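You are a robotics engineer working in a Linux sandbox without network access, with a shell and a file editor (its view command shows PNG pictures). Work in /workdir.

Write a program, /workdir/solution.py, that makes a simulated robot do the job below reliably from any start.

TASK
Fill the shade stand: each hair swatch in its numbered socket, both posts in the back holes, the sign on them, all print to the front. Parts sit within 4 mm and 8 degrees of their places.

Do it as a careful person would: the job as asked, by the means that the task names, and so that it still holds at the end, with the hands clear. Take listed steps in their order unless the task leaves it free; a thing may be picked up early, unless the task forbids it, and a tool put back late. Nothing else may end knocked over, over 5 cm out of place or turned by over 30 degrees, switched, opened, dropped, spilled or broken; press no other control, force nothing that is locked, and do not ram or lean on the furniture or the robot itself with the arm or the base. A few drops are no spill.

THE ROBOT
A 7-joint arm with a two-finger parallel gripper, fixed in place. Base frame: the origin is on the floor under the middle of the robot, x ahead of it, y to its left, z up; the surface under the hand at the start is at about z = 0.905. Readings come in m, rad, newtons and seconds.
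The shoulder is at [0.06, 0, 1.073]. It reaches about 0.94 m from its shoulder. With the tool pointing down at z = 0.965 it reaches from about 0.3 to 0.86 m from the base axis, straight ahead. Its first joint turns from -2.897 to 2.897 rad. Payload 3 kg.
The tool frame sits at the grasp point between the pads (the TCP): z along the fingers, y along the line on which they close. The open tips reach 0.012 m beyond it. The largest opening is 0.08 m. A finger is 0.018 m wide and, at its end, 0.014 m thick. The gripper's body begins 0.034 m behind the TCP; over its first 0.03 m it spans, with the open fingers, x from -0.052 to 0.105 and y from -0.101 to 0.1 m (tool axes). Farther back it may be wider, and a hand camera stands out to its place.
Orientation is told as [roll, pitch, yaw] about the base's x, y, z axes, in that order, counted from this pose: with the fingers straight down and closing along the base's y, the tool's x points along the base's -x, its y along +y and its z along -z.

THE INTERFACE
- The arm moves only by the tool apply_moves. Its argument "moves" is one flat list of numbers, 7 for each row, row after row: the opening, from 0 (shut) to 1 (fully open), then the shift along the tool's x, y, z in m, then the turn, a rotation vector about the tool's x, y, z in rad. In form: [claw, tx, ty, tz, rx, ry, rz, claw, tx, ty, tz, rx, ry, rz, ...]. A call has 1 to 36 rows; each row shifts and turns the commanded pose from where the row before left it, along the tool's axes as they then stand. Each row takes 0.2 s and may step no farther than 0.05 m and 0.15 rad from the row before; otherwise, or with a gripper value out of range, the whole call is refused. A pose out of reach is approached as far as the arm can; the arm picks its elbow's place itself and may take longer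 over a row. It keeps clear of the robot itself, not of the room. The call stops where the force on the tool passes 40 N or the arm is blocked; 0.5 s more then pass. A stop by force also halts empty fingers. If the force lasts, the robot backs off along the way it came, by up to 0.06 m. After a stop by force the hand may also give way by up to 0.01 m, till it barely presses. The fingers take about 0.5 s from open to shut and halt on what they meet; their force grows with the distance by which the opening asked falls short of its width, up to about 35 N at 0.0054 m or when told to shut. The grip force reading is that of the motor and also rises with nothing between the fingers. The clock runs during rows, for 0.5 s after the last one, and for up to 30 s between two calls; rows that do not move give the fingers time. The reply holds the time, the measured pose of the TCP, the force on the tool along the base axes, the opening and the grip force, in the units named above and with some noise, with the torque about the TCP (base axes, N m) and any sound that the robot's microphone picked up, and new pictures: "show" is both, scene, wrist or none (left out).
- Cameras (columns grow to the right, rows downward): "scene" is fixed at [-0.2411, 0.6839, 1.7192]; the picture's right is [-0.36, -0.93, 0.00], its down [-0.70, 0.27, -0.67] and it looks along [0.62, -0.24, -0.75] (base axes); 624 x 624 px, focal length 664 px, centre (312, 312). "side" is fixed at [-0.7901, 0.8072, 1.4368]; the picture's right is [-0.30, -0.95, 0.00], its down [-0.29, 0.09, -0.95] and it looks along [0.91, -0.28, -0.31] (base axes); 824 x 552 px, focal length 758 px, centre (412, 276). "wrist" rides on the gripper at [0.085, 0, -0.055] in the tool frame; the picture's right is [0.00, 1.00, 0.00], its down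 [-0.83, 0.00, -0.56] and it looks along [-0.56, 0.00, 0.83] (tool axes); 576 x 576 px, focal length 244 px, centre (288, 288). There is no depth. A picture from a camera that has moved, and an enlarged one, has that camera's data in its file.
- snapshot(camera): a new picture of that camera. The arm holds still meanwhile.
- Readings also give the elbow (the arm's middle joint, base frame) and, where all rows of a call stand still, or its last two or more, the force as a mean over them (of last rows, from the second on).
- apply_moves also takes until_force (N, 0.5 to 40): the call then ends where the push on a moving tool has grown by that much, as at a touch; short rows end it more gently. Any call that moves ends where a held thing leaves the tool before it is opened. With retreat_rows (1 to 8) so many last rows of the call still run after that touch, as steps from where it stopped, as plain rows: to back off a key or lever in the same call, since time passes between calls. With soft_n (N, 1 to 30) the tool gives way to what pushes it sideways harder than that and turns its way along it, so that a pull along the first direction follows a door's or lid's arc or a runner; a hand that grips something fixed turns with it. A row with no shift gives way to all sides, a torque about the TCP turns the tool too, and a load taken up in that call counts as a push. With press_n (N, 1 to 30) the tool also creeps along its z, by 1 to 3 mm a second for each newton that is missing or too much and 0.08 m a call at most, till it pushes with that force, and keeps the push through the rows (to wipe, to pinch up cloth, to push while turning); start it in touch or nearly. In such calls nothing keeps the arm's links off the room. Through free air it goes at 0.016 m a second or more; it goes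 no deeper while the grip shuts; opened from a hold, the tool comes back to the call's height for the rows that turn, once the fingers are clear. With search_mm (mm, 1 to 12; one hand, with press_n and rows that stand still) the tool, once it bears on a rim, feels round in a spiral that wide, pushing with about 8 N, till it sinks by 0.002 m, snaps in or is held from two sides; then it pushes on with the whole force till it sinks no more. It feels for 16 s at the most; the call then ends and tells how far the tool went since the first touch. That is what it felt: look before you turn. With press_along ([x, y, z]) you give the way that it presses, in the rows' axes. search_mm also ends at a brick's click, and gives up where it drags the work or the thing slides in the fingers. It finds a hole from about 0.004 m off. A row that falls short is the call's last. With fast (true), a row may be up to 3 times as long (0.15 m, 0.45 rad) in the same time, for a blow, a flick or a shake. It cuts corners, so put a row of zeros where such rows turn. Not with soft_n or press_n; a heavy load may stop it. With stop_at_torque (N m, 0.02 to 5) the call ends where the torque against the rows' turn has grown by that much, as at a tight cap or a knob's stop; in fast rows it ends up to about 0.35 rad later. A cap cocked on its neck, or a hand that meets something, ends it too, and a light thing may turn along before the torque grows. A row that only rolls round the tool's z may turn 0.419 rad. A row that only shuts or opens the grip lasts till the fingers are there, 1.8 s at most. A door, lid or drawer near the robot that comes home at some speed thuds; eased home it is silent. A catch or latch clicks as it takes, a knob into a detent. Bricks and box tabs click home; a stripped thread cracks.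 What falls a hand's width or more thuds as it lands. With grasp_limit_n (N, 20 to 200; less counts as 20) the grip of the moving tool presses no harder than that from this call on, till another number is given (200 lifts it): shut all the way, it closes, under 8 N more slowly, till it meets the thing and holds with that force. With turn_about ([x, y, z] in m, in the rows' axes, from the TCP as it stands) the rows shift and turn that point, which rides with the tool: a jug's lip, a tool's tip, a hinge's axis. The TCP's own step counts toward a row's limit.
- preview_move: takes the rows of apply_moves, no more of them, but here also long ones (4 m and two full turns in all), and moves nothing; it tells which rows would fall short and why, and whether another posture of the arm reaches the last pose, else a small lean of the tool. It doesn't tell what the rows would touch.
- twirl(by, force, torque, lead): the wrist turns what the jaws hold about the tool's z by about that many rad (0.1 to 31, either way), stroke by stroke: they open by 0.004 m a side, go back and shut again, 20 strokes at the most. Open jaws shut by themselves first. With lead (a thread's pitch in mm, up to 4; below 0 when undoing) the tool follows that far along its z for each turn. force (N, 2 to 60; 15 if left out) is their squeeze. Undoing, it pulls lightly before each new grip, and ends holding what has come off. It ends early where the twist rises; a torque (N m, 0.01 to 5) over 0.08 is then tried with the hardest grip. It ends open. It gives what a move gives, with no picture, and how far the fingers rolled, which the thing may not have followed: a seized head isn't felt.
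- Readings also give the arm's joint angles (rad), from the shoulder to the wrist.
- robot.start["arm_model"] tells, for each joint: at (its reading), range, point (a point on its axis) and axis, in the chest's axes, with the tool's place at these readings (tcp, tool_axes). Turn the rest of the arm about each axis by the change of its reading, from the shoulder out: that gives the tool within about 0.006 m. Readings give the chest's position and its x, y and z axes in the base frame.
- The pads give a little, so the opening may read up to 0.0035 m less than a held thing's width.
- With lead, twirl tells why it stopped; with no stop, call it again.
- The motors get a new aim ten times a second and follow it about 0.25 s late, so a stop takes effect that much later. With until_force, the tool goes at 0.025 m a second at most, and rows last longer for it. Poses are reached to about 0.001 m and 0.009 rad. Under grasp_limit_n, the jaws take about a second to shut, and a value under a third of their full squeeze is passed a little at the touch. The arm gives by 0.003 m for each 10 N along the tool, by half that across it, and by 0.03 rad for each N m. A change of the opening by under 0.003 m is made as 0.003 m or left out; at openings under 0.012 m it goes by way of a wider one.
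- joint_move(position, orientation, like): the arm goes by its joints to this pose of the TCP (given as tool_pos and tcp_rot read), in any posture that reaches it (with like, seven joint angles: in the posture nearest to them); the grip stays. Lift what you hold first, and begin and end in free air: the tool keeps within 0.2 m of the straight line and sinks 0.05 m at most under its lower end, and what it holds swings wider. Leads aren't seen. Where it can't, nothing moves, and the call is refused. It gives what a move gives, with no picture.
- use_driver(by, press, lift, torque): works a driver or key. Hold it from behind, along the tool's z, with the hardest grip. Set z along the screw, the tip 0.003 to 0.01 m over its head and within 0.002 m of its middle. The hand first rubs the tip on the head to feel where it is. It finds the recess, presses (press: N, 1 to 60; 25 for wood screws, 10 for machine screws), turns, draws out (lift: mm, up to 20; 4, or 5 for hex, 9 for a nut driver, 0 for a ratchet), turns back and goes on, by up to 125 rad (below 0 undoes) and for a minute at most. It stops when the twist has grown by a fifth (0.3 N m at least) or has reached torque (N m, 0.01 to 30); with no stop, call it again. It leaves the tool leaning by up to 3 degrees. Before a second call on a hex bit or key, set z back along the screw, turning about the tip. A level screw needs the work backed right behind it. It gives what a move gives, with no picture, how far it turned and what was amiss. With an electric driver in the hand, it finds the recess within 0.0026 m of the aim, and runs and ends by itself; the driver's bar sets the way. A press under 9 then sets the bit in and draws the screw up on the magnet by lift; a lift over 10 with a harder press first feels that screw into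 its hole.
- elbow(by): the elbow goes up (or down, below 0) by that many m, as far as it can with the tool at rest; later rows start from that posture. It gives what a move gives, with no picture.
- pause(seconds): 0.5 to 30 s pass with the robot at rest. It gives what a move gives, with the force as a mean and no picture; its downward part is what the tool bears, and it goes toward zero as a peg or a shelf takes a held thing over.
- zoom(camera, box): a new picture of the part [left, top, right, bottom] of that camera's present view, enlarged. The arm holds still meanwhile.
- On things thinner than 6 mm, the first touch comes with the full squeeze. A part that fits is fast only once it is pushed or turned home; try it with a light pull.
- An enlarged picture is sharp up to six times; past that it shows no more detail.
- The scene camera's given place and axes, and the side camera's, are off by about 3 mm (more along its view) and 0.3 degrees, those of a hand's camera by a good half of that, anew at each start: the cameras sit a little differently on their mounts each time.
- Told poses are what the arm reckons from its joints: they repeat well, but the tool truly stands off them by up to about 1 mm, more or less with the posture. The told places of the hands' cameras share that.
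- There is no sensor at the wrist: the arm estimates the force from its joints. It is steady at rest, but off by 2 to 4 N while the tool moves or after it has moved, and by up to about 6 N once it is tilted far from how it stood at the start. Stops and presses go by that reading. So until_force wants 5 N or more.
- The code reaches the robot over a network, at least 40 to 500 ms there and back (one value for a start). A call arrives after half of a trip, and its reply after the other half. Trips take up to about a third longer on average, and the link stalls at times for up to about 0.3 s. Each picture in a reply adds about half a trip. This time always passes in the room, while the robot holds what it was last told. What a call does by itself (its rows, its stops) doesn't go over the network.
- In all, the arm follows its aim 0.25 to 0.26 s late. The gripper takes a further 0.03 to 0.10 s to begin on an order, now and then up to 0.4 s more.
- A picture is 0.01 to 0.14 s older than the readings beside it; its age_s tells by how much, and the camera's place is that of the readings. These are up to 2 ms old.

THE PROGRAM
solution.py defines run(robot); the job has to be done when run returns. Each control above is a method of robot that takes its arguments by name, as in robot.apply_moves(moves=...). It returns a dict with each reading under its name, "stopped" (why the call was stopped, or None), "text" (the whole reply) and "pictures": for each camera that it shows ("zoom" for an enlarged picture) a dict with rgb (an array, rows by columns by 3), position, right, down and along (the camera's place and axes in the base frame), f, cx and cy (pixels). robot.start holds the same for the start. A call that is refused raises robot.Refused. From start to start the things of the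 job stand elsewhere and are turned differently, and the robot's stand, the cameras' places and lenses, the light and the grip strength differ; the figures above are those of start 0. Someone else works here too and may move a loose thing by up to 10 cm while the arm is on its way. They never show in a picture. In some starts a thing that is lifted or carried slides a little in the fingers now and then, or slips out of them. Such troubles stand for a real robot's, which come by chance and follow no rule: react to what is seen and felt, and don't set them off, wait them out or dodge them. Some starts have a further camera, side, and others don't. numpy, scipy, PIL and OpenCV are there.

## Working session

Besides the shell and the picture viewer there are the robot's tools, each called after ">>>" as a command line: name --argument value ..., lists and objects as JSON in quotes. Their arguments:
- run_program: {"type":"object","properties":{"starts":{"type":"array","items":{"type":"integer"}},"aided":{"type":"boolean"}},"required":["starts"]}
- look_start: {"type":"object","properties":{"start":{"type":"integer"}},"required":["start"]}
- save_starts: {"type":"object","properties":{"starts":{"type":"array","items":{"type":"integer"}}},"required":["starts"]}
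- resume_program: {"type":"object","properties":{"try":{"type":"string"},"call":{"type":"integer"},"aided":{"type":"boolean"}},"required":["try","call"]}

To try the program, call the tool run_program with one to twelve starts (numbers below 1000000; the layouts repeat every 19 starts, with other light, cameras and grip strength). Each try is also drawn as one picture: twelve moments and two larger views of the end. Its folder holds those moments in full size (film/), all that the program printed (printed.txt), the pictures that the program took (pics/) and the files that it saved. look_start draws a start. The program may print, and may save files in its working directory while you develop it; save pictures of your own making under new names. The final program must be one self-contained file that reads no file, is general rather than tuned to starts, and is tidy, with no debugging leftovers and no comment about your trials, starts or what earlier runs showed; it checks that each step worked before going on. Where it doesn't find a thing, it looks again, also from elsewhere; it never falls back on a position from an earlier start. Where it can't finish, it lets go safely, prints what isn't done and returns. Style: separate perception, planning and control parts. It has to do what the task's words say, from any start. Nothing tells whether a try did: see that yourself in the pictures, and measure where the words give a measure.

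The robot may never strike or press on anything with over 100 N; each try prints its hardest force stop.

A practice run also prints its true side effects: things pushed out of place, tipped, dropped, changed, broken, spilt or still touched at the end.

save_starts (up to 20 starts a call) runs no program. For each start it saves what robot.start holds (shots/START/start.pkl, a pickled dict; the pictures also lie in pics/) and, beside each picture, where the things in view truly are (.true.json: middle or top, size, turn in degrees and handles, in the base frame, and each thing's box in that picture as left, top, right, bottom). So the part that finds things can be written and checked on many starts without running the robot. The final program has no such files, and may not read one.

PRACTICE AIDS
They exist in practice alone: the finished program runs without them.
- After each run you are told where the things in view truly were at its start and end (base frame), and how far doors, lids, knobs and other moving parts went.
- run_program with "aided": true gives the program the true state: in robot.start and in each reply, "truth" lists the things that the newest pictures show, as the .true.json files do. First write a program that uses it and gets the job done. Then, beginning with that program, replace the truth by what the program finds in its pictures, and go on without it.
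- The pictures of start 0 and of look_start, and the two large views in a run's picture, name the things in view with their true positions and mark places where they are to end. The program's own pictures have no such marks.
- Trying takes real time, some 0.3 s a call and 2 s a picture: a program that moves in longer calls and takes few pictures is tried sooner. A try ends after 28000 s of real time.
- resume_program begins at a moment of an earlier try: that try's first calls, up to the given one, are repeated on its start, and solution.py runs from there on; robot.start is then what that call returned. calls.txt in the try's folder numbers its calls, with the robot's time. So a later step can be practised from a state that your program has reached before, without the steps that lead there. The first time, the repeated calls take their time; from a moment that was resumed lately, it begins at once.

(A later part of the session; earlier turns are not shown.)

```bash
cd /workdir/dev; sleep 2; python tl.py 018_start0 100 176 | cut -c1-190 | tail -60
```

```text
111 relocate/views_of/view/go 1  [-401.5 -141.5  285.4] lean 0 w 36.2 F 2 
112 relocate/views_of/view zoom
114 relocate/views_of/view/go 4  [-262.4 -142.6  285.9] lean 0 w 36.2 F 1 
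115 relocate/views_of/view zoom
      fit match [ 2.5 -0.5  0. ] [ 0.   0.  -0.3] 0.02 at [-329.2 -106.8    0. ]
117 relocate/view/go 6  [-392.6 -154.9  316.6] lean 0 w 36.2 F 2 
118 relocate/view snapshot
120 relocate/view/go 6  [-331.6 -132.1  316.3] lean 0 w 36.2 F 3 
121 relocate/view snapshot
123 relocate/view/go 4  [-211.8 -132.9  316.3] lean 0 w 36.2 F 3 
124 relocate/view snapshot
126 relocate/views_of/view/go 6  [-380.8  -82.9  304.8] lean 12 w 36.2 F 3 
127 relocate/views_of/view zoom
129 relocate/views_of/view/go 4  [-242.6  -58.9  287.1] lean 0 w 36.2 F 1 
130 relocate/views_of/view zoom
      fit match [-0.1 -1.8  0. ] [0.  0.  0.6] 0.69 at [-318.9  -42.2    0. ]
      fit match [-0.  0.  0.] [ 0.  0. -0.] 0.68 at [-318.9  -42.2    0. ]
132 relocate/confirm/view/go 12  [-328.8 -153.3  150.4] lean 0 w 36.2 F 1 
133 relocate/confirm/view zoom
      fit match [0.3 0.5 0.4] [ 0.2 -0.1 -0.2] 0.9 at [-286.2  -79.8    6. ]
135 confirm/view/go 2  [-330.2 -152.8  151.3] lean 0 w 36.2 F 1 
136 confirm/view zoom
      fit match [ 0.1 -0.3  0.2] [-0.  -0.  -0.1] 0.9 at [-286.   -80.1    6.2]
138 approach/go 5  [-285.   -80.9  119.7] lean 1 w 36.2 F 2 
139 glance_at/glance snapshot
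      fit glance [-0.1  0.4  0.1] [ 0. -0. -0.] 0.96 at [-319.1  -41.8    0.1]
140 _new_take/take 9 {'until_force': 9} [-286.5  -80.3   75.7] lean 0 w 36.2 F 2 
141 _new_take/take/set_opening 1  [-286.5  -80.5   76. ] lean 0 w 10.2 F 2 
142 put/move 13  [-286.7  -80.2  203.5] lean 0 w 10.2 F 3 
143 put/move 12  [-69.6 -34.8 204.5] lean 0 w 10.2 F 1 
144 put/glance snapshot
      fit glance [ 0.1 -0.  -0.3] [-0.  -0.2 -0. ] 0.97 at [ 0.1 -0.  -0.3]
145 put/insert/move 24 {'until_force': 10} [-69.6 -35.  110.4] lean 0 w 10.2 F 1 
146 put/insert/aim zoom
      fit aim [0.2 0.2 0.9] [-0.  -0.  -0.1] 1.0 at [-69.3 -35.   41.5]
147 put/insert/move 5 {'until_force': 10} [-69.6 -35.4 101.6] lean 0 w 10.2 F 1 
148 put/insert/move 11 {'until_force': 15} [-69.6 -35.4  83.9] lean 0 w 10.2 F 6 
149 put/insert/move 1 {'until_force': 15} [-69.5 -35.   83.8] lean 0 w 10.2 F 15 
150 put/insert/move 1 {'until_force': 15} [-69.4 -34.5  83.8] lean 0 w 10.2 F 22 
151 put/insert/press_down 10 {'press_n': 14} [-69.4 -34.5  83.7] lean 0 w 10.2 F 14 
152 put/insert/press_down 1  [-69.3 -34.5  83.8] lean 0 w 10.2 F 9 
153 put/release/back_off/set_opening 1  [-69.  -34.5  83.7] lean 0 w 36.2 F 1 
154 put/release/back_off 5  [-68.9 -35.2 122. ] lean 0 w 36.2 F 3 
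155 put/release/back_off 1  [-69.4 -33.9 125.4] lean 0 w 36.2 F 3 
156 glance_at/glance snapshot
      fit glance [0.2 0.  0. ] [-0.  -0.   0.3] 0.88 at [-68.8 -35.   14. ]
158 confirm/view/go 9  [240.5  23.2 151.4] lean 0 w 36.2 F 1 
159 confirm/view zoom
      fit match [-0.1 -0.1  0. ] [-0.  0.  0.] 0.2 at [306.4  75.1   5.6]
161 confirm/measure/views_of/view/go 18  [292.  111.7 234.2] lean 12 w 36.2 F 3 
162 confirm/measure/views_of/view zoom
164 confirm/measure/views_of/view/go 6  [307.4  39.2 214.2] lean 0 w 36.2 F 1 
165 confirm/measure/views_of/view zoom
167 confirm/measure/views_of/view/go 12  [301.6  45.9 215.8] lean 0 w 36.2 F 1 
168 confirm/measure/views_of/view zoom
170 confirm/measure/views_of/view/go 4  [234.1  94.9 198.1] lean 12 w 36.2 F 3 
171 confirm/measure/views_of/view zoom
173 relocate/go 2  [234.5  95.3 249.4] lean 12 w 36.2 F 3 
174 withdraw 6  [235.1  94.9 277.1] lean 12 w 36.2 F 1 
175  end
```

```bash
cd /workdir; wc -l src/*.py; cat dev/build.sh; cat src/a_geometry.py src/b_shapes.py
```

```text
  210 src/a_geometry.py
  150 src/b_shapes.py
  245 src/c_perception.py
  231 src/d_search.py
   48 src/e_print.py
  430 src/h_plan.py
  111 src/m_arm.py
  285 src/n_scout.py
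  156 src/o_mover.py
   80 src/p_job.py
 1946 total
#!/bin/bash
# usage: build.sh [extra dev files...]
cd /workdir; cat src/[a-z]_*.py "$@" > solution.py; python -m py_compile solution.py && wc -l solution.py
"""Fill the shade stand: twelve hair swatches, two posts and the sign.

The file has four parts: geometry (the shapes of the things), perception (pictures to
poses), planning (grips and paths that touch nothing) and control (the arm and the job).
Poses are 4 x 4 matrices in the base frame, lengths are in metres unless marked MM.
"""
import collections
import contextlib
import copy
import functools
import itertools

import cv2
import numpy as np
from scipy.ndimage import gaussian_filter, gaussian_filter1d
from scipy.optimize import least_squares, linear_sum_assignment
from scipy.spatial.transform import Rotation

# ======================================================================================
# Geometry
# ======================================================================================

MM = 0.001
DEG = np.pi / 180
X, Y, Z = np.eye(3)
TABLE_Z = 0.905


def pose(shift=(0, 0, 0), turn=(0, 0, 0)):
    """The pose with this origin and this rotation vector."""
    out = np.eye(4)
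    out[:3, :3] = Rotation.from_rotvec(np.array(turn, float)).as_matrix()
    out[:3, 3] = shift
    return out


def poses(shifts, turns):
    out = np.tile(np.eye(4), (len(shifts), 1, 1))
    out[:, :3, :3] = Rotation.from_rotvec(turns).as_matrix()
    out[:, :3, 3] = shifts
    return out


def frame(x, y, z, origin):
    out = np.eye(4)
    out[:3] = np.column_stack([x, y, z, origin])
    return out


def moved(start, shift):
    """The same pose, shifted along the base axes."""
    out = start.copy()
    out[..., :3, 3] += shift
    return out


def raised(start, height):
    return moved(start, height * Z)


def inverse(transform):
    return np.linalg.inv(transform)


def apply(transform, points):
    """Points (..., 3) carried by one pose, or points (m, 3) by a stack of n poses."""
    if transform.ndim == 2:
        return np.asarray(points) @ transform[:3, :3].T + transform[:3, 3]
    return points @ transform[:, :3, :3].transpose(0, 2, 1) + transform[:, None, :3, 3]


def turn_of(transform):
    return Rotation.from_matrix(transform[:3, :3]).as_rotvec()


def gap(first, second):
    """Distance and angle between two poses."""
    step = inverse(first) @ second
    return np.linalg.norm(step[:3, 3]), np.linalg.norm(turn_of(step))


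def near(first, second, distance, angle):
    return all(np.less(gap(first, second), (distance, angle)))


def yaw_of(transform):
    return np.arctan2(transform[1, 0], transform[0, 0])


def unit(vectors):
    return vectors / np.maximum(np.linalg.norm(vectors, axis=-1, keepdims=True), 1e-12)


def wrapped(angle):
    return (angle + np.pi) % (2 * np.pi) - np.pi


class Box:
    """A block of a shape, given by its spans in millimetres."""

    def __init__(self, xs, ys, zs, tone=None, radius=0.0, sharp=True):
        self.low, self.high = np.array([xs, ys, zs], float).T * MM
        self.tone, self.radius, self.sharp = tone, radius * MM, sharp
        self.centre, self.half = (self.low + self.high) / 2, (self.high - self.low) / 2

    def distance(self, points):
        """Signed distance of the points from the block."""
        over = np.abs(points - self.centre) - self.half
        return np.linalg.norm(np.maximum(over, 0), axis=-1) + np.minimum(over.max(-1), 0)

    def entry(self, starts, ends, margin=0.0):
        """At which share of their length the segments enter the block, grown by the margin; 1 if never."""
        run = ends - starts
        run = np.where(np.abs(run) < 1e-9, 1e-9, run)
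        first = (self.low - margin - starts) / run
        second = (self.high + margin - starts) / run
        enter = np.clip(np.minimum(first, second).max(-1), 0, 1)
        return np.where(enter < np.maximum(first, second).min(-1), enter, 1)

    def crossed(self, starts, ends, margin=0.0):
        return self.entry(starts, ends, margin) < 1

    def surface(self, pitch):
        """Points that cover the faces, edges and corners."""
        ticks = [np.linspace(a, b, int(np.ceil((b - a) / pitch)) + 1)
                 for a, b in zip(self.low, self.high)]
        grid = np.stack(np.meshgrid(*ticks), -1).reshape(-1, 3)
        return grid[self.distance(grid) > -1e-6]


class Shape:
    """Blocks, and labels printed on their fronts, with the edges cut into short pieces.

    Each piece lies between two faces with the normals `first` and `second`; for a label,
    `first` is the normal of its face and `second` points away from the label.
    """

    def __init__(self, boxes, labels=(), piece=10.0):
        self.boxes, self.labels = list(boxes), list(labels)
        self.corners = np.concatenate([box.surface(1.0) for box in self.boxes])
        self.centre = (self.corners.min(0) + self.corners.max(0)) / 2
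        rows = []
        for box in self.boxes + self.labels:
            printed = box in self.labels
            for along, (one, two) in enumerate(((1, 2), (0, 2), (1, 0))):
                length = 2 * (box.half[along] - max(box.radius, 1.2 * MM))
                if length <= 0:
                    continue
                count = max(1, round(length / (piece * MM)))
                for sign_one, sign_two in itertools.product((-1,) if printed else (-1, 1), (-1, 1)):
                    first, second = sign_one * np.eye(3)[one], sign_two * np.eye(3)[two]
                    middle = box.centre + (first + second) * (box.half - box.radius)
                    half = np.eye(3)[along] * length / count / 2
                    rows += [(middle + half * (2 * i + 1 - count), half, first, second,
                              box.radius, printed, box.sharp, box.tone or "") for i in range(count)]
        rows = [row for row in rows if row[5] or self.distance(
            row[0] + (row[2] + row[3]) * (row[4] + 0.3 * MM)) > 0]
        (self.middle, self.half, self.first, self.second,
         self.radius, self.printed, self.sharp, self.tone) = map(np.array, zip(*rows))

    def distance(self, points):
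        return np.min([box.distance(points) for box in self.boxes], 0)

    def surface(self, pitch):
        return np.concatenate([box.surface(pitch) for box in self.boxes])

    def outline(self, eyes):
        """For eyes (n, 3): which pieces show as an outline, where, and their outward ways."""
        sight = unit(eyes[:, None] - self.middle)
        first, second = (sight * self.first).sum(-1), (sight * self.second).sum(-1)
        shown = np.where(self.printed, first > 0.12, first * second < 0)
        outward = unit(np.cross(self.half, sight))
        away = self.second + self.first * ~self.printed[:, None]
        outward *= np.sign((outward * away).sum(-1, keepdims=True))
        return shown, self.middle + outward * self.radius[:, None], outward


class Solid:
    """Placed shapes as one set of blocks, for measuring clearances."""

    def __init__(self, things):
        placed = [(box, where) for shape, where in things for box in shape.boxes]
        self.centres = np.array([apply(where, box.centre) for box, where in placed])
        self.axes = np.array([where[:3, :3].T for _, where in placed])
        self.halves = np.array([box.half for box, _ in placed])
        self.spans = (np.abs(self.axes) * self.halves[..., None]).sum(1)

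    def clearance(self, other, moves=np.eye(4), far=0.03):
        """The least gap to the other solid, up to `far` and below zero where they overlap.

        This solid is first carried by the pose `moves`; a stack of poses gives one gap for each.
        """
        stack = moves.reshape(-1, 4, 4)
        centres, axes = apply(stack, self.centres), self.axes @ stack[:, None, :3, :3].swapaxes(2, 3)
        spans = (np.abs(axes) * self.halves[..., None]).sum(2)
        close = np.all([np.abs(centres[..., k, None] - other.centres[:, k]) - spans[..., k, None]
                        - other.spans[:, k] < far for k in range(3)], 0)
        move, mine, theirs = np.nonzero(close)
        first, second = axes[move, mine], other.axes[theirs]
        crossed = np.cross(first[:, :, None], second[:, None]).reshape(-1, 9, 3)
        usable = np.linalg.norm(crossed, axis=-1, keepdims=True) > 1e-3
        ways = np.concatenate([first, second, np.where(usable, unit(crossed), Z)], 1)
        gaps = np.abs(ways @ (centres[move, mine] - other.centres[theirs])[..., None])
        for own, halves in ((first, self.halves[mine]), (second, other.halves[theirs])):
            gaps -= np.abs(ways @ own.swapaxes(1, 2)) @ halves[..., None]
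        least = np.full(len(stack), far)
        np.minimum.at(least, move, gaps.max(1)[:, 0])
        return least.reshape(moves.shape[:-2])


class Kind:
    """What all parts of one sort have in common; millimetres and degrees.

    depth: how far it goes into or onto its seat; heights: where it may be gripped, best first;
    turns: the hand's headings for that; tips: how far the closing fingers may tip it; eye: from
    where to look at it; face: where its print is; alike: moves that leave it the same.
    """

    def __init__(self, name, shape, depth, heights, turns, eye, tips=(0,), face=None, alike=(np.eye(4),)):
        self.name, self.shape, self.eye, self.face, self.alike = name, shape, eye, face, alike
        self.depth, self.heights = depth * MM, np.array(heights) * MM
        self.turns, self.tips = np.array(turns) * DEG, np.array(tips) * DEG

    def width_at(self, height, across):
        return max(2 * box.half @ across for box in self.shape.boxes if box.low[2] <= height <= box.high[2])


def hand_shape(opening):
    """The hand in the tool frame, with its fingers this far apart."""
    return hand_in_millimetres(round(opening / MM))


@functools.cache
def hand_in_millimetres(opening):
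    half = opening / 2
    boxes = [Box((-21, 21), (-103, 103), (-120, -36)), Box((-53, -29), (-18, 18), (-88, -49)),
             Box((76, 111), (-13, 13), (-88, -52)), Box((20, 85), (-7, 7), (-105, -72)),
             Box((-46, 46), (-92, 106), (-260, -112))]
    for side in (-1, 1):
        boxes += [Box((-9, 9), sorted((side * half, side * (half + 17))), (-10, 10.5)),
                  Box((-11, 11), sorted((side * (half + 8), side * (half + 27))), (-36, -10))]
    return Shape(boxes, piece=1000)


# Every thing has x to its right, y to its back and z up, with its print facing -y.
COLUMNS = (np.arange(6) - 2.5) * 46
STAND = Shape(
    [Box((-143, 143), (-59, -11), (0, 30), "dark"), Box((-143, 143), (-11, 59), (0, 60), "dark")],
    [Box((x - 19.3, x + 19.3), (-11.6, -11.6), (35, 57.7), "white") for x in COLUMNS], piece=16)
HOLDER = Shape([Box((-88, 88), (-66, -23), (0, 22), "wood"), Box((-88, 88), (23, 66), (0, 22), "wood"),
                Box((-88, 88), (-23, 23), (0, 4), "wood")], piece=16)
# In the frame where the stand is first found: the counter, and the room that is left to the salon's things behind it.
ROOM = Shape([Box((-900, 900), (-260, 600), (-100, 0)), Box((-900, 900), (175, 600), (0, 100)),
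              Box((-900, 900), (290, 600), (0, 400))], piece=1000)
COUNTER = Shape(ROOM.boxes[:1], piece=1000)
FREE_STRIP = Box((-540, 540), (-172, 95), (-10, 100))
UNSEEN = Shape([Box((-900, 900), (-260, 600), (0, 135))], piece=1000)

SWATCH = Kind(
    "swatch",
    Shape([Box((-7, 7), (-3.5, 3.5), (0, 18), "white", 1.0), Box((-13, 13), (-8, 8), (16, 36), "white", 1.5),
           Box((-12.5, 12.5), (-6, 6), (36, 82), "hair", sharp=False)], piece=2.6),
    depth=16, heights=(63, 70, 76, 52, 31), turns=(180, 0, 90, 270), eye=(25, -60, 200),
    face=Box((-11, 11), (-8, -8), (17.5, 34.5)))
POST = Kind(
    "post", Shape([Box((-6, 6), (-6, 6), (0, 125), "gold", 0.7)], piece=8),
    depth=24, heights=(103, 111, 95, 80, 62), turns=(180,), eye=(70, -70, 235),
    alike=[pose(turn=quarter * 90 * DEG * Z) @ flip
           for flip in (np.eye(4), pose(125 * MM * Z, np.pi * X)) for quarter in range(4)])
SIGN = Kind(
    "sign", Shape([Box((-125, 125), (-11, 11), (0, 50), "dark")], piece=10),
    depth=20, heights=(25, 31, 37, 42), turns=(180, 0), eye=(0, 0, 265),
    tips=(0, 8, -8, 16, -16, 22, -22, 28, -28, 34, -34),
    face=Box((-100, 100), (-11, -11), (8, 42)))

# Where the feet of the parts go, in the frames of the stand and of a holder.
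SOCKETS = np.array([(x, y, z) for y, z in ((-35, 14), (12.1, 44)) for x in COLUMNS]) * MM
NUMERALS = np.array([(x, y, z) for y, z in ((-50.5, 30), (-2.8, 60)) for x in COLUMNS]) * MM
POST_HOLES = np.array([(-100, 47.1, 36), (100, 47.1, 36)]) * MM
SIGN_SEAT = np.array([0, 47.1, 141]) * MM
SLOTS = np.array([(x, y, 5.5) for y in (-45, 45) for x in (-66, -22, 22, 66)]) * MM
SLOT_DEPTH, RIDGE_Z = 16.5 * MM, 22 * MM
SEATS_FOR = {SWATCH: SOCKETS, POST: POST_HOLES, SIGN: []}
SLOTS_FOR = {SWATCH: SLOTS[[0, 1, 2, 3, 5, 6]], POST: SLOTS[[4, 7]],
             SIGN: [(0, y * MM, RIDGE_Z) for y in (-45, 45)]}
LEANS = np.array([pose(turn=(x * DEG, y * DEG, 0)) for x in (0, 3.5, -3.5) for y in (0, 3.5, -3.5)])  # in a loose slot
# Where a part can lie on a holder, across both ridges or along one: y of its middle (mm), and its heading.
RESTS = [(0, 0), (0, 180), (-45, 90), (-45, 270), (45, 90), (45, 270)]


class Part:
    """A thing to be placed: where it is believed to be (None if unknown), and its seat on the stand."""

    def __init__(self, kind, where):
        self.kind, self.shape, self.name = kind, kind.shape, kind.name
        self.pose, self.last_seen = where, where
        self.seat = None
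        self.prints = []
        self.colours = None
        self.tries, self.failed_takes = 0, []
        self.makes_way_for = None

    @property
    def is_upright(self):
        return bool(self.pose[2, 2] > np.cos(12 * DEG))

    @contextlib.contextmanager
    def imagined_at(self, where):
        here, self.pose = self.pose, where
        try:
            yield
        finally:
            self.pose = here


class Scene:
    """What is known of the things on the counter."""

    def __init__(self):
        self.stand = self.counter = None
        self.holders, self.parts = [], []
        self.surveyed = False

    def of_kind(self, *kinds):
        return [part for part in self.parts if part.kind in kinds]

    def fixtures(self):
        return [(STAND, self.stand)] + [(HOLDER, holder) for holder in self.holders]

    def loose_things(self, but=None):
        return [(part.shape, part.pose) for part in self.parts if part is not but and part.pose is not None]

    def things(self, but=None):
        return self.fixtures() + self.loose_things(but)

    def solid(self, but=None):
        room = [ROOM] if self.surveyed else [ROOM, UNSEEN]
        return Solid([(shape, self.counter) for shape in room] + self.things(but))

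    def has_room_for(self, shape, where, but=None):
        return Solid([(shape, where)]).clearance(Solid(self.things(but))) > -4 * MM

    def beyond_free_strip(self, part, wheres):
        """For a stack of poses: how far the part would stick out toward the counter's edge or the salon's things."""
        stack = inverse(self.counter) @ wheres.reshape(-1, 4, 4)
        return FREE_STRIP.distance(apply(stack, part.shape.corners)).max(1).reshape(wheres.shape[:-2])

    def is_home(self, part):
        middle = pose(part.shape.centre)
        return part.pose is not None and any(
            near(part.pose @ same @ middle, self.stand @ pose(part.seat) @ middle, 3 * MM, 6 * DEG)
            for same in part.kind.alike)

    def fixture_under(self, part, where):
        """The shape and pose of the stand or holder that the part is in or on, in that pose; else None."""
        middle = apply(where, part.shape.centre)
        return next(((shape, place) for shape, place in self.fixtures()
                     if all(abs(apply(inverse(place), middle)[:2]) < shape.corners.max(0)[:2])), (None, None))
```

```bash
cd /workdir; cat src/c_perception.py src/d_search.py
```

```text
# ======================================================================================
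# Perception
# ======================================================================================

EDGE_CONTRAST = {"dark": (-1 / 3, -1 / 3, -1 / 3), "white": (0, 0.3, 0.7), "wood": (1, 0, -1)}


class Camera:
    """What is learnt about one camera: how it sits on its mount, and its colour cast."""

    def __init__(self):
        self.offset = np.eye(4)
        self.white = None


class View:
    """One picture, with the place of its camera and the things that may hide others in it."""

    def __init__(self, picture, camera, hand=None):
        self.rgb = np.asarray(picture["rgb"], np.float32)
        self.f, self.middle = picture["f"], np.array([picture["cx"], picture["cy"]])
        self.size = np.array(self.rgb.shape[1::-1])
        axes = np.column_stack([picture[key] for key in ("right", "down", "along")])
        self.told = frame(*Rotation.from_matrix(axes).as_matrix().T, picture["position"])
        self.camera, self.hand = camera, hand
        self.maps = {}

    @property
    def pose(self):
        return self.told @ self.camera.offset

    @property
    def eye(self):
        return self.pose[:3, 3]

    def from_elsewhere(self, told):
        other = copy.copy(self)
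        other.told = told
        return other

    def project(self, points):
        where = self.pose
        local = (points - where[:3, 3]) @ where[:3, :3]
        return self.middle + self.f * local[..., :2] / np.maximum(local[..., 2:], 1e-3)

    def contains(self, pixels, margin=0.0):
        return ((pixels > margin) & (pixels < self.size - margin)).all(-1)

    def hidden(self, points, blockers=()):
        """Which points lie behind the hand or behind one of the placed shapes."""
        out = np.zeros(points.shape[:-1], bool)
        for shape, where in ([self.hand] if self.hand else []) + list(blockers):
            back = inverse(where)
            starts, eye = apply(back, points), apply(back, self.eye)
            for box in shape.boxes:
                if box.distance(eye) > 4 * MM:
                    out |= box.crossed(starts, eye, 0.5 * MM)
        return out

    def blended(self, points, tones, blockers):
        """Which points have, right behind them, another thing of their own material."""
        out = np.zeros(len(points), bool)
        beyond = points + unit(points - self.eye) * 0.3
        for shape, where in blockers:
            alike = [box for box in shape.boxes + shape.labels if box.tone in tones]
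            for box in alike:
                back = inverse(where)
                out |= (tones == box.tone) & box.crossed(apply(back, points), apply(back, beyond), 0.5 * MM)
        return out


def sample(image, pixels):
    """The image's values at these pixel places (..., 2)."""
    flat = pixels.reshape(-1, 2).astype(np.float32) - 0.5
    flat = np.concatenate([flat, np.zeros((-len(flat) % 1000, 2), np.float32)]).reshape(-1, 1000, 2)
    values = cv2.remap(image, flat, None, cv2.INTER_LINEAR, borderMode=cv2.BORDER_REPLICATE)
    count = pixels.size // 2
    return values.reshape(-1, *image.shape[2:])[:count].reshape(pixels.shape[:-1] + image.shape[2:])


class Edges:
    """The pieces of a shape's outline that a view should show, and where it does show them."""

    def __init__(self, view, shape, where, reach, blockers=()):
        self.view = view
        eye = apply(inverse(where), view.eye)
        shown, points, outward = (part[0] for part in shape.outline(eye[None]))
        shown = shown & shape.sharp
        for end in (-1, 0, 1):
            beside = points + end * shape.half + outward * 1.0 * MM
            beyond = beside + unit(beside - eye) * 0.3
            for box in shape.boxes:
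                shown &= ~box.crossed(beside + unit(eye - beside) * 0.5 * MM, eye, -0.2 * MM)
                shown &= ~box.crossed(beside, beyond, -0.2 * MM) | (shape.tone != box.tone)
            world = apply(where, beside)
            shown &= view.contains(view.project(world), 3) & ~view.hidden(world, blockers)
            shown &= ~view.blended(world, shape.tone, blockers)
        self.points, self.outward = points[shown], outward[shown]
        self.expected = int(shown.sum())
        self.pixels, self.normals = np.zeros((2, self.expected, 2))
        self.scale, self.weights = np.ones(self.expected), np.zeros(self.expected)
        if self.expected:
            self.measure(where, shape.half[shown], outward[shown], shape.tone[shown], reach)

    def measure(self, where, half, outward, tones, reach):
        view = self.view
        world = apply(where, self.points)
        centre = view.project(world)
        along = view.project(apply(where, self.points + half)) - centre
        normals = unit(along[:, ::-1] * (1, -1))
        out = view.project(apply(where, self.points + outward * MM)) - centre
        normals *= np.sign((normals * out).sum(-1, keepdims=True))
        self.scale = view.f / ((world - view.eye) @ view.pose[:3, 2])
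        limit = np.maximum(reach * self.scale, 1.5)
        steps = np.arange(-np.ceil(limit.max()) - 5, np.ceil(limit.max()) + 5.1, 0.5)
        spread = np.linspace(-1, 1, 13)
        pixels = (centre[:, None, None] + steps[:, None, None] * normals[:, None, None]
                  + spread[:, None] * along[:, None, None])
        profile = sample(view.rgb, pixels).mean(2)
        blur = 2 * np.clip(np.median(limit) / 8, 0.9, 2.0)
        fall = -gaussian_filter1d(profile, blur, axis=1, order=1) * blur * 2.5
        strength = np.linalg.norm(fall, axis=-1) / np.sqrt(3)
        for tone, mix in EDGE_CONTRAST.items():
            strength[tones == tone] = fall[tones == tone] @ mix
        peak = (strength >= np.roll(strength, 1, 1)) & (strength > np.roll(strength, -1, 1))
        nearness = np.clip(1 - 0.6 * (steps / limit[:, None]) ** 2, 0, 1)
        rank = np.sqrt(np.maximum(strength, 0)) * nearness * peak * (np.abs(steps) <= limit[:, None])
        best = np.clip(rank.argmax(1), 1, len(steps) - 2)
        rows = np.arange(len(best))
        before, top, after = (strength[rows, best + k] for k in (-1, 0, 1))
        offset = steps[best] + 0.25 * (after - before) / np.maximum(2 * top - before - after, 1e-6)
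        floor = 1.5 + 0.025 * profile[rows, best].mean(-1)
        self.weights = np.clip((top / floor - 1) / 5, 0, 1) * (rank[rows, best] > 0)
        self.weights *= np.clip(np.linalg.norm(along, axis=1) / 6, 0.3, 1)
        self.pixels = centre + np.where(self.weights > 0, offset, 0)[:, None] * normals
        self.normals = normals

    def misfit(self, where):
        """How far each piece lies from its edge in the picture, in metres at the thing."""
        error = self.view.project(apply(where, self.points)) - self.pixels
        return (error * self.normals).sum(-1) / self.scale

    def residuals(self, where, reach):
        """Misfits in units of their noise, levelled off for pieces that found a wrong edge."""
        noise = np.hypot(0.35 / self.scale, 0.1 * MM)
        knee = np.maximum(1.5 * noise, reach / 4)
        ratio = self.misfit(where) / knee
        share = min(1, 12 / max(self.expected, 1))  # the pieces of one view have errors in common
        return np.sign(ratio) * np.sqrt(share * self.weights * np.log1p(ratio ** 2)) * knee / noise

    def matched(self, where):
        near = np.abs(self.misfit(where)) < np.hypot(0.8 / self.scale, 0.35 * MM)
        return near & (self.weights > 0.1)


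class Match(collections.namedtuple("Match", "pose share weakest pieces")):
    """A pose, with the share of its outline that the pictures show: in all, and in its least shown direction.

    `pieces` counts what they should show.
    """

    @property
    def is_good(self):
        return self.share > 0.47 and self.weakest > 0.33


def merit(match):
    return match.share + match.weakest


def match_of(edge_sets, where):
    ways = np.concatenate([edges.outward for edges in edge_sets])
    found = ways[np.concatenate([edges.matched(where) for edges in edge_sets])]
    slack = 0.3 * np.eye(3)
    shares = np.linalg.eigvals(np.linalg.solve(ways.T @ ways + slack, found.T @ found + slack))
    return Match(where, len(found) / max(len(ways), 10), min(shares.real.min(), len(found) / 10), len(ways))


def fit(shape, start, views, spread, reaches, blockers=(), about=None):
    """Fits the shape's outline to the views; returns the match.

    `spread` tells how far the pose may differ from `start` (mm and degrees, in the frame
    `about`), `reaches` how far from the outline each round looks for edges (mm).
    """
    about = start @ pose(shape.centre) if about is None else about
    spread = np.array(spread) * np.repeat([MM, DEG], 3)
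    free, local = spread > 0, inverse(about) @ start

    def place(values):
        step = np.zeros(6)
        step[free] = values * spread[free]
        return about @ pose(step[:3], step[3:]) @ local

    def residuals(values):
        where = place(values)
        return np.concatenate([edges.residuals(where, reach) for edges in edge_sets] + [values])

    values = np.zeros(free.sum())
    for reach in np.array(reaches) * MM:
        edge_sets = [Edges(view, shape, place(values), reach, blockers) for view in views]
        values = least_squares(residuals, values, max_nfev=15).x
    edge_sets = [Edges(view, shape, place(values), 1.5 * MM, blockers) for view in views]
    return match_of(edge_sets, place(values))


def fit_freely(shape, guesses, views, blockers):
    """The best match near any of the rough guesses, with fresh starts around the best so far."""
    random, core = np.random.default_rng(0), pose(shape.boxes[len(shape.boxes) // 2].centre)

    def attempt(start, reaches):
        return fit(shape, start, views, (4, 4, 4, 6, 6, 12), reaches, blockers, about=start @ core)

    best = max((attempt(guess, (5, 3, 2, 1)) for guess in guesses), key=merit)
    for _ in range(30):
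        if best.weakest < 0.8:
            step = pose(random.normal(size=3) * 1.8 * MM, random.normal(size=3) * (3, 3, 12) * DEG)
            best = max(best, attempt(best.pose @ core @ step @ inverse(core), (2.5, 1.5, 1)), key=merit)
    return best


def calibrate(camera, views, stand, reaches):
    """Finds how the camera sits on its mount, together with the stand's pose, from its outline.

    In the match, `weakest` is the share in the view that agrees least.
    """
    spread = np.array([4, 4, 6, 6, 6, 6, 20, 20, 1, 50]) * MM

    def place(values):
        step = values * spread
        camera.offset = pose(step[:3], step[3:6])
        return stand @ pose(step[6:9], step[9] * Z)

    def residuals(values):
        where = place(values)
        return np.concatenate([edges.residuals(where, reach) for edges in edge_sets] + [values])

    values = np.zeros(10)
    for reach in np.array(reaches) * MM:
        where = place(values)
        edge_sets = [Edges(view, STAND, where, reach) for view in views]
        values = least_squares(residuals, values, max_nfev=20).x
    where = place(values)
    return match_of(edge_sets, where)._replace(weakest=min(match_of([edges], where).share for edges in edge_sets))


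FAR = 3.0
COLOUR_GRID = (26, 46, 46)


def colour_features(view):
    """Brightness, redness and yellowness of each pixel, free of exposure and colour cast."""
    if "features" not in view.maps:
        smooth = cv2.GaussianBlur(view.rgb, (0, 0), 1.0)
        grey = smooth.mean(-1)
        if view.camera.white is None:
            low, high = np.percentile(grey, (55, 95))
            pale = (grey > low) & (grey < high) & (smooth.min(-1) > 0.65 * smooth.max(-1))
            view.camera.white = np.median(smooth[pale] / grey[pale, None], 0)
        red, green, blue = np.moveaxis(smooth / view.camera.white, -1, 0)
        total = red + green + blue + 15
        view.maps["features"] = (grey / np.percentile(grey, 75), (red - green) / total,
                                 ((red + green) / 2 - blue) / total)
    return view.maps["features"]


def ramp(values, zero, one):
    return np.clip((values - zero) / (one - zero), 0, 1)


def tone_map(view, tone):
    """How much each pixel looks like that material, from 0 to 1."""
    if tone not in view.maps:
        bright, red, yellow = colour_features(view)
        if tone == "dark":
            out = ramp(bright, 0.55, 0.35) * ramp(np.hypot(red, yellow), 0.12, 0.07)
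        elif tone == "wood":
            out = (ramp(yellow, 0.04, 0.075) * ramp(yellow, 0.21, 0.16) * ramp(bright, 0.15, 0.3)
                   * ramp(np.abs(red - 0.47 * yellow), 0.04, 0.02))
        elif tone == "white":
            out = ramp(bright, 0.3, 0.6)
        view.maps[tone] = out.astype(np.float32)
    return view.maps[tone]


def trace(view, fixtures=(), covers=()):
    """Notes for each pixel how far the view reaches, and which fixture's material it shows (0 for none).

    Pixels that show the hand or one of the `covers` are of no use and reach nowhere.
    """
    pixels = np.stack(np.meshgrid(*(np.arange(2, size + 2, 4) for size in view.size)), -1) - view.middle
    rays = unit(np.dstack([pixels, np.full(pixels.shape[:2], view.f)])) @ view.pose[:3, :3].T
    reach, material = np.full(pixels.shape[:2], FAR), np.zeros(pixels.shape[:2])
    for things, margin in ((fixtures, 0), (list(covers) + [view.hand] * bool(view.hand), 2.5 * MM)):
        for shape, where in things:
            eye, ends = apply(inverse(where), view.eye), apply(inverse(where), view.eye + FAR * rays)
            for box in shape.boxes:
                entry = FAR * box.entry(eye, ends, margin)
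                first = (entry > 25 * MM) & (entry < reach)
                reach[first], material[first] = (0, 0) if margin else (entry[first], 1 + (box.tone == "wood"))
    for name, coarse in (("reach", reach), ("material", material)):
        view.maps[name] = np.kron(coarse, np.ones((4, 4)))[:view.size[1], :view.size[0]].astype(np.float32)


def read_tone(view, tone, points):
    """How much these points look like that material, and whether they are in sight."""
    if "reach" not in view.maps:
        trace(view)
    pixels = view.project(points)
    seen = view.contains(pixels) & (np.linalg.norm(points - view.eye, axis=-1) < sample(view.maps["reach"], pixels) + 4 * MM)
    return np.array([sample(tone_map(view, tone), pixels) * seen, seen])


def colours_of(shape, where, views):
    """Colours of the shape's last block, as they may look in brighter, dimmer or glancing light."""
    random, box = np.random.default_rng(0), shape.boxes[-1]
    points = apply(where, box.centre + box.half * (random.uniform(-0.6, 0.6, (8000, 3)) + 0.3 * Z))
    colours = np.concatenate([sample(cv2.GaussianBlur(view.rgb, (0, 0), 2.0), view.project(points)) for view in views])
    gain, gloss = np.exp(random.normal(0.1, 0.3, (len(colours), 1))), random.exponential(6, (len(colours), 1))
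    return np.clip(colours * gain + gloss, 0, 255)


def colour_cells(colours):
    """The cells of these colours in a grid of brightness and two hues."""
    red, green, blue = np.log(np.moveaxis(colours, -1, 0) + 8)
    axes = [(red + green + blue) / 0.45 - 13] + [np.arcsinh(hue / 0.15) / 0.14 + 22 for hue in (red - green, green - blue)]
    return np.ravel_multi_index([axis.astype(int) for axis in axes], COLOUR_GRID, mode="clip")


def colour_shares(cells, blur):
    counts = np.bincount(cells.ravel(), minlength=np.prod(COLOUR_GRID)) / max(cells.size, 1)
    return gaussian_filter(counts.reshape(COLOUR_GRID), blur).ravel()


def mark_part(part, views, scene):
    """Maps in the views how much more each pixel looks like the part than like what is known to be there."""
    fixtures = scene.fixtures() + [(sign.shape, sign.pose) for sign in scene.of_kind(SIGN) if sign.pose is not None]
    for view in views:
        trace(view, fixtures, [thing for thing in scene.loose_things(but=part) if thing[0] is not SIGN.shape])
    smooth = np.array([cv2.GaussianBlur(view.rgb, (0, 0), 1.6) for view in views])
    cells, materials = colour_cells(smooth), np.array([view.maps["material"] for view in views])
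    own, likeness = colour_shares(colour_cells(part.colours), 1.0), np.zeros(cells.shape, np.float32)
    for material in np.unique(materials):
        there = cells[materials == material]
        likeness[materials == material] = (own / (own + 2 * colour_shares(there, 0.6) + 1e-5))[there]
    for view, like, blue in zip(views, likeness, smooth[..., 2]):
        view.maps[part.shape.boxes[-1].tone] = like
        view.maps["white"] = ramp(blue / np.percentile(blue, 80), 0.5, 1.2).astype(np.float32)


class Silhouette:
    """Scores many poses of a shape at once: its material inside the outline, and not outside."""

    def __init__(self, shape, views, pitch, halo):
        self.shape, self.views, self.halo = shape, views, halo
        self.inside = []
        for box in shape.boxes:
            counts = np.maximum(np.round(2 * box.half / pitch), 1)
            ticks = [(np.arange(n) + 0.5) / n * 2 - 1 for n in counts]
            ticks[2] = [1.0] if shape.labels else ticks[2]
            points = box.centre + np.stack(np.meshgrid(*ticks), -1).reshape(-1, 3) * box.half
            self.inside.append((box.tone, points))

    def fill(self, candidates, view):
        """The shares of each candidate that look right, and that are in sight."""
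        total = np.concatenate([read_tone(view, tone, apply(candidates, points))
                                for tone, points in self.inside], -1).mean(-1)
        if self.shape.labels:
            labels = apply(candidates, np.array([label.centre for label in self.shape.labels]))
            facing = (unit(labels[:, 0] - view.eye) * candidates[:, :3, 1]).sum(-1) > 0.1
            total[0] *= 1 + 0.5 * facing * read_tone(view, "white", labels)[0].mean(1)
        return total

    def spill(self, candidates, view):
        eyes = np.einsum("nji,nj->ni", candidates[:, :3, :3], view.eye - candidates[:, :3, 3])
        shown, points, outward = self.shape.outline(eyes)
        shown &= ~self.shape.printed
        beside = points + outward * self.halo
        for box in self.shape.boxes:
            shown &= ~box.crossed(eyes[:, None], 2 * beside - eyes[:, None])
        world = apply(candidates, beside)
        values = np.zeros((2, *shown.shape))
        for tone in {box.tone for box in self.shape.boxes}:
            pieces = self.shape.tone == tone
            values[:, :, pieces] = read_tone(view, tone, world[:, pieces])
        like, seen = (values * shown).sum(-1)
        return like / np.maximum(seen, 1)

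    def score(self, candidates, quick=False):
        totals = np.zeros((2, len(candidates)))
        for start in range(0, len(candidates), 4000):
            part = slice(start, start + 4000)
            for view in self.views:
                like, seen = self.fill(candidates[part], view)
                totals[:, part] += like - (0 if quick else seen * self.spill(candidates[part], view)), seen
        return totals[0] / (totals[1] + 0.2 * len(self.views))


def distinct(shape, candidates, scores, count, apart):
    """The best candidates whose corners lie apart from those of all better ones."""
    corners = apply(candidates, shape.corners[::3])
    scores, chosen = scores.copy(), []
    while len(chosen) < count and np.isfinite(scores.max()):
        chosen.append(scores.argmax())
        scores[np.linalg.norm(corners - corners[chosen[-1]], axis=-1).max(1) < apart] = -np.inf
    return chosen


def climb(score, shape, seeds, shift, turn, rounds=7, brood=40, shrink=0.72):
    """Improves each seed by ever smaller random steps, with these spreads along the base axes."""
    random = np.random.default_rng(0)
    seeds, rows = seeds.copy(), np.arange(len(seeds))
    for size in shrink ** np.arange(rounds):
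        steps = random.normal(size=(brood, 6)) * np.r_[shift, turn] * size
        steps[0] = 0
        centres = apply(seeds, shape.centre[None])
        tries = np.repeat(seeds[:, None], brood, 1)
        tries[..., :3, 3] -= centres
        tries = poses(steps[:, :3], steps[:, 3:]) @ tries
        tries[..., :3, 3] += centres
        scores = score(tries.reshape(-1, 4, 4)).reshape(len(seeds), brood)
        seeds, best = tries[rows, scores.argmax(1)], scores.max(1)
    return seeds, best


def misplacement(shape, candidates, supports):
    """How far each candidate sticks into the supports or hovers over them."""
    points = apply(candidates, shape.surface(25 * MM))
    gaps = [other.distance(apply(inverse(where), points)).min(1) for other, where in supports]
    return np.abs(np.min(gaps, 0))


def find_fallen(part, views, scene, centre, span, count):
    """Likely poses of a part that lies anyhow within `span` of `centre`, best first."""
    shape, box = part.shape, part.shape.boxes[-1]
    supports = [(COUNTER, scene.counter)] + [thing for thing in scene.things(but=part) if gap(thing[1], pose(centre))[0] < span + 0.2]
    mark_part(part, views, scene)
    ticks = np.arange(-span, span, 6 * MM)
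    heights = TABLE_Z + np.arange(6, 135, 6) * MM
    spots = np.stack(np.meshgrid(centre[0] + ticks, centre[1] + ticks, heights), -1).reshape(-1, 3)
    like, seen = sum(read_tone(view, box.tone, spots) for view in views)
    spots = spots[np.argsort(-like / (seen + 1))[:600]]
    angles = np.array(list(itertools.product(range(0, 360, 20), (0, 25, 50, 72, 92, 112), (0, 90)))) * DEG
    turns = poses(np.zeros((len(angles), 3)), Rotation.from_euler("ZXZ", angles).as_rotvec()) @ pose(-box.centre)
    candidates = np.concatenate([moved(turns, spot) for spot in spots])
    rough, fine = Silhouette(shape, views, 15 * MM, 5 * MM), Silhouette(shape, views, 7 * MM, 2.5 * MM)

    def score(tries, silhouette=fine, slack=2 * MM):
        return silhouette.score(tries) - np.maximum(misplacement(shape, tries, supports) - slack, 0) / (40 * MM)

    candidates = candidates[np.argsort(-rough.score(candidates, quick=True))[:8000]]
    seeds = candidates[distinct(shape, candidates, score(candidates, rough, 6 * MM), 5 * count, 14 * MM)]
    seeds, scores = climb(score, shape, seeds, [5 * MM] * 3, [14 * DEG] * 3, rounds=12, brood=30, shrink=0.82)
    return [(seeds[i], scores[i]) for i in distinct(shape, seeds, scores, count, 20 * MM)]


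def find_standing(shape, views, centre, span, count, front=None):
    """Likely poses of a shape that stands on the counter within `span` of `centre`, best first.

    A shape that looks the same from behind is turned to face within a right angle of `front`.
    """
    ticks = np.arange(-span, span, 10 * MM)
    spots = np.stack(np.meshgrid(centre[0] + ticks, centre[1] + ticks, [centre[2]]), -1).reshape(-1, 3)
    like, seen = sum(read_tone(view, shape.boxes[0].tone, spots + Z * shape.centre[2]) for view in views)
    spots = spots[like > 0.25 * (seen + 0.3)]
    if not len(spots):
        return []
    yaws = np.arange(-180, 180, 7.5) * DEG if front is None else front + np.arange(-90, 90, 7.5) * DEG
    candidates = poses(np.repeat(spots, len(yaws), 0), np.tile(yaws, len(spots))[:, None] * Z)
    rough = Silhouette(shape, views, 45 * MM, 12 * MM)
    candidates = candidates[np.argsort(-rough.score(candidates, quick=True))[:12000]]
    seeds = candidates[distinct(shape, candidates, rough.score(candidates), 12 * count, 25 * MM)]
    fine = Silhouette(shape, views, 20 * MM, 5 * MM)
    seeds, scores = climb(fine.score, shape, seeds, (8 * MM, 8 * MM, 0), (0, 0, 4 * DEG))
    return [seeds[i] for i in distinct(shape, seeds, scores, count, 25 * MM) if scores[i] > 0.15]
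```

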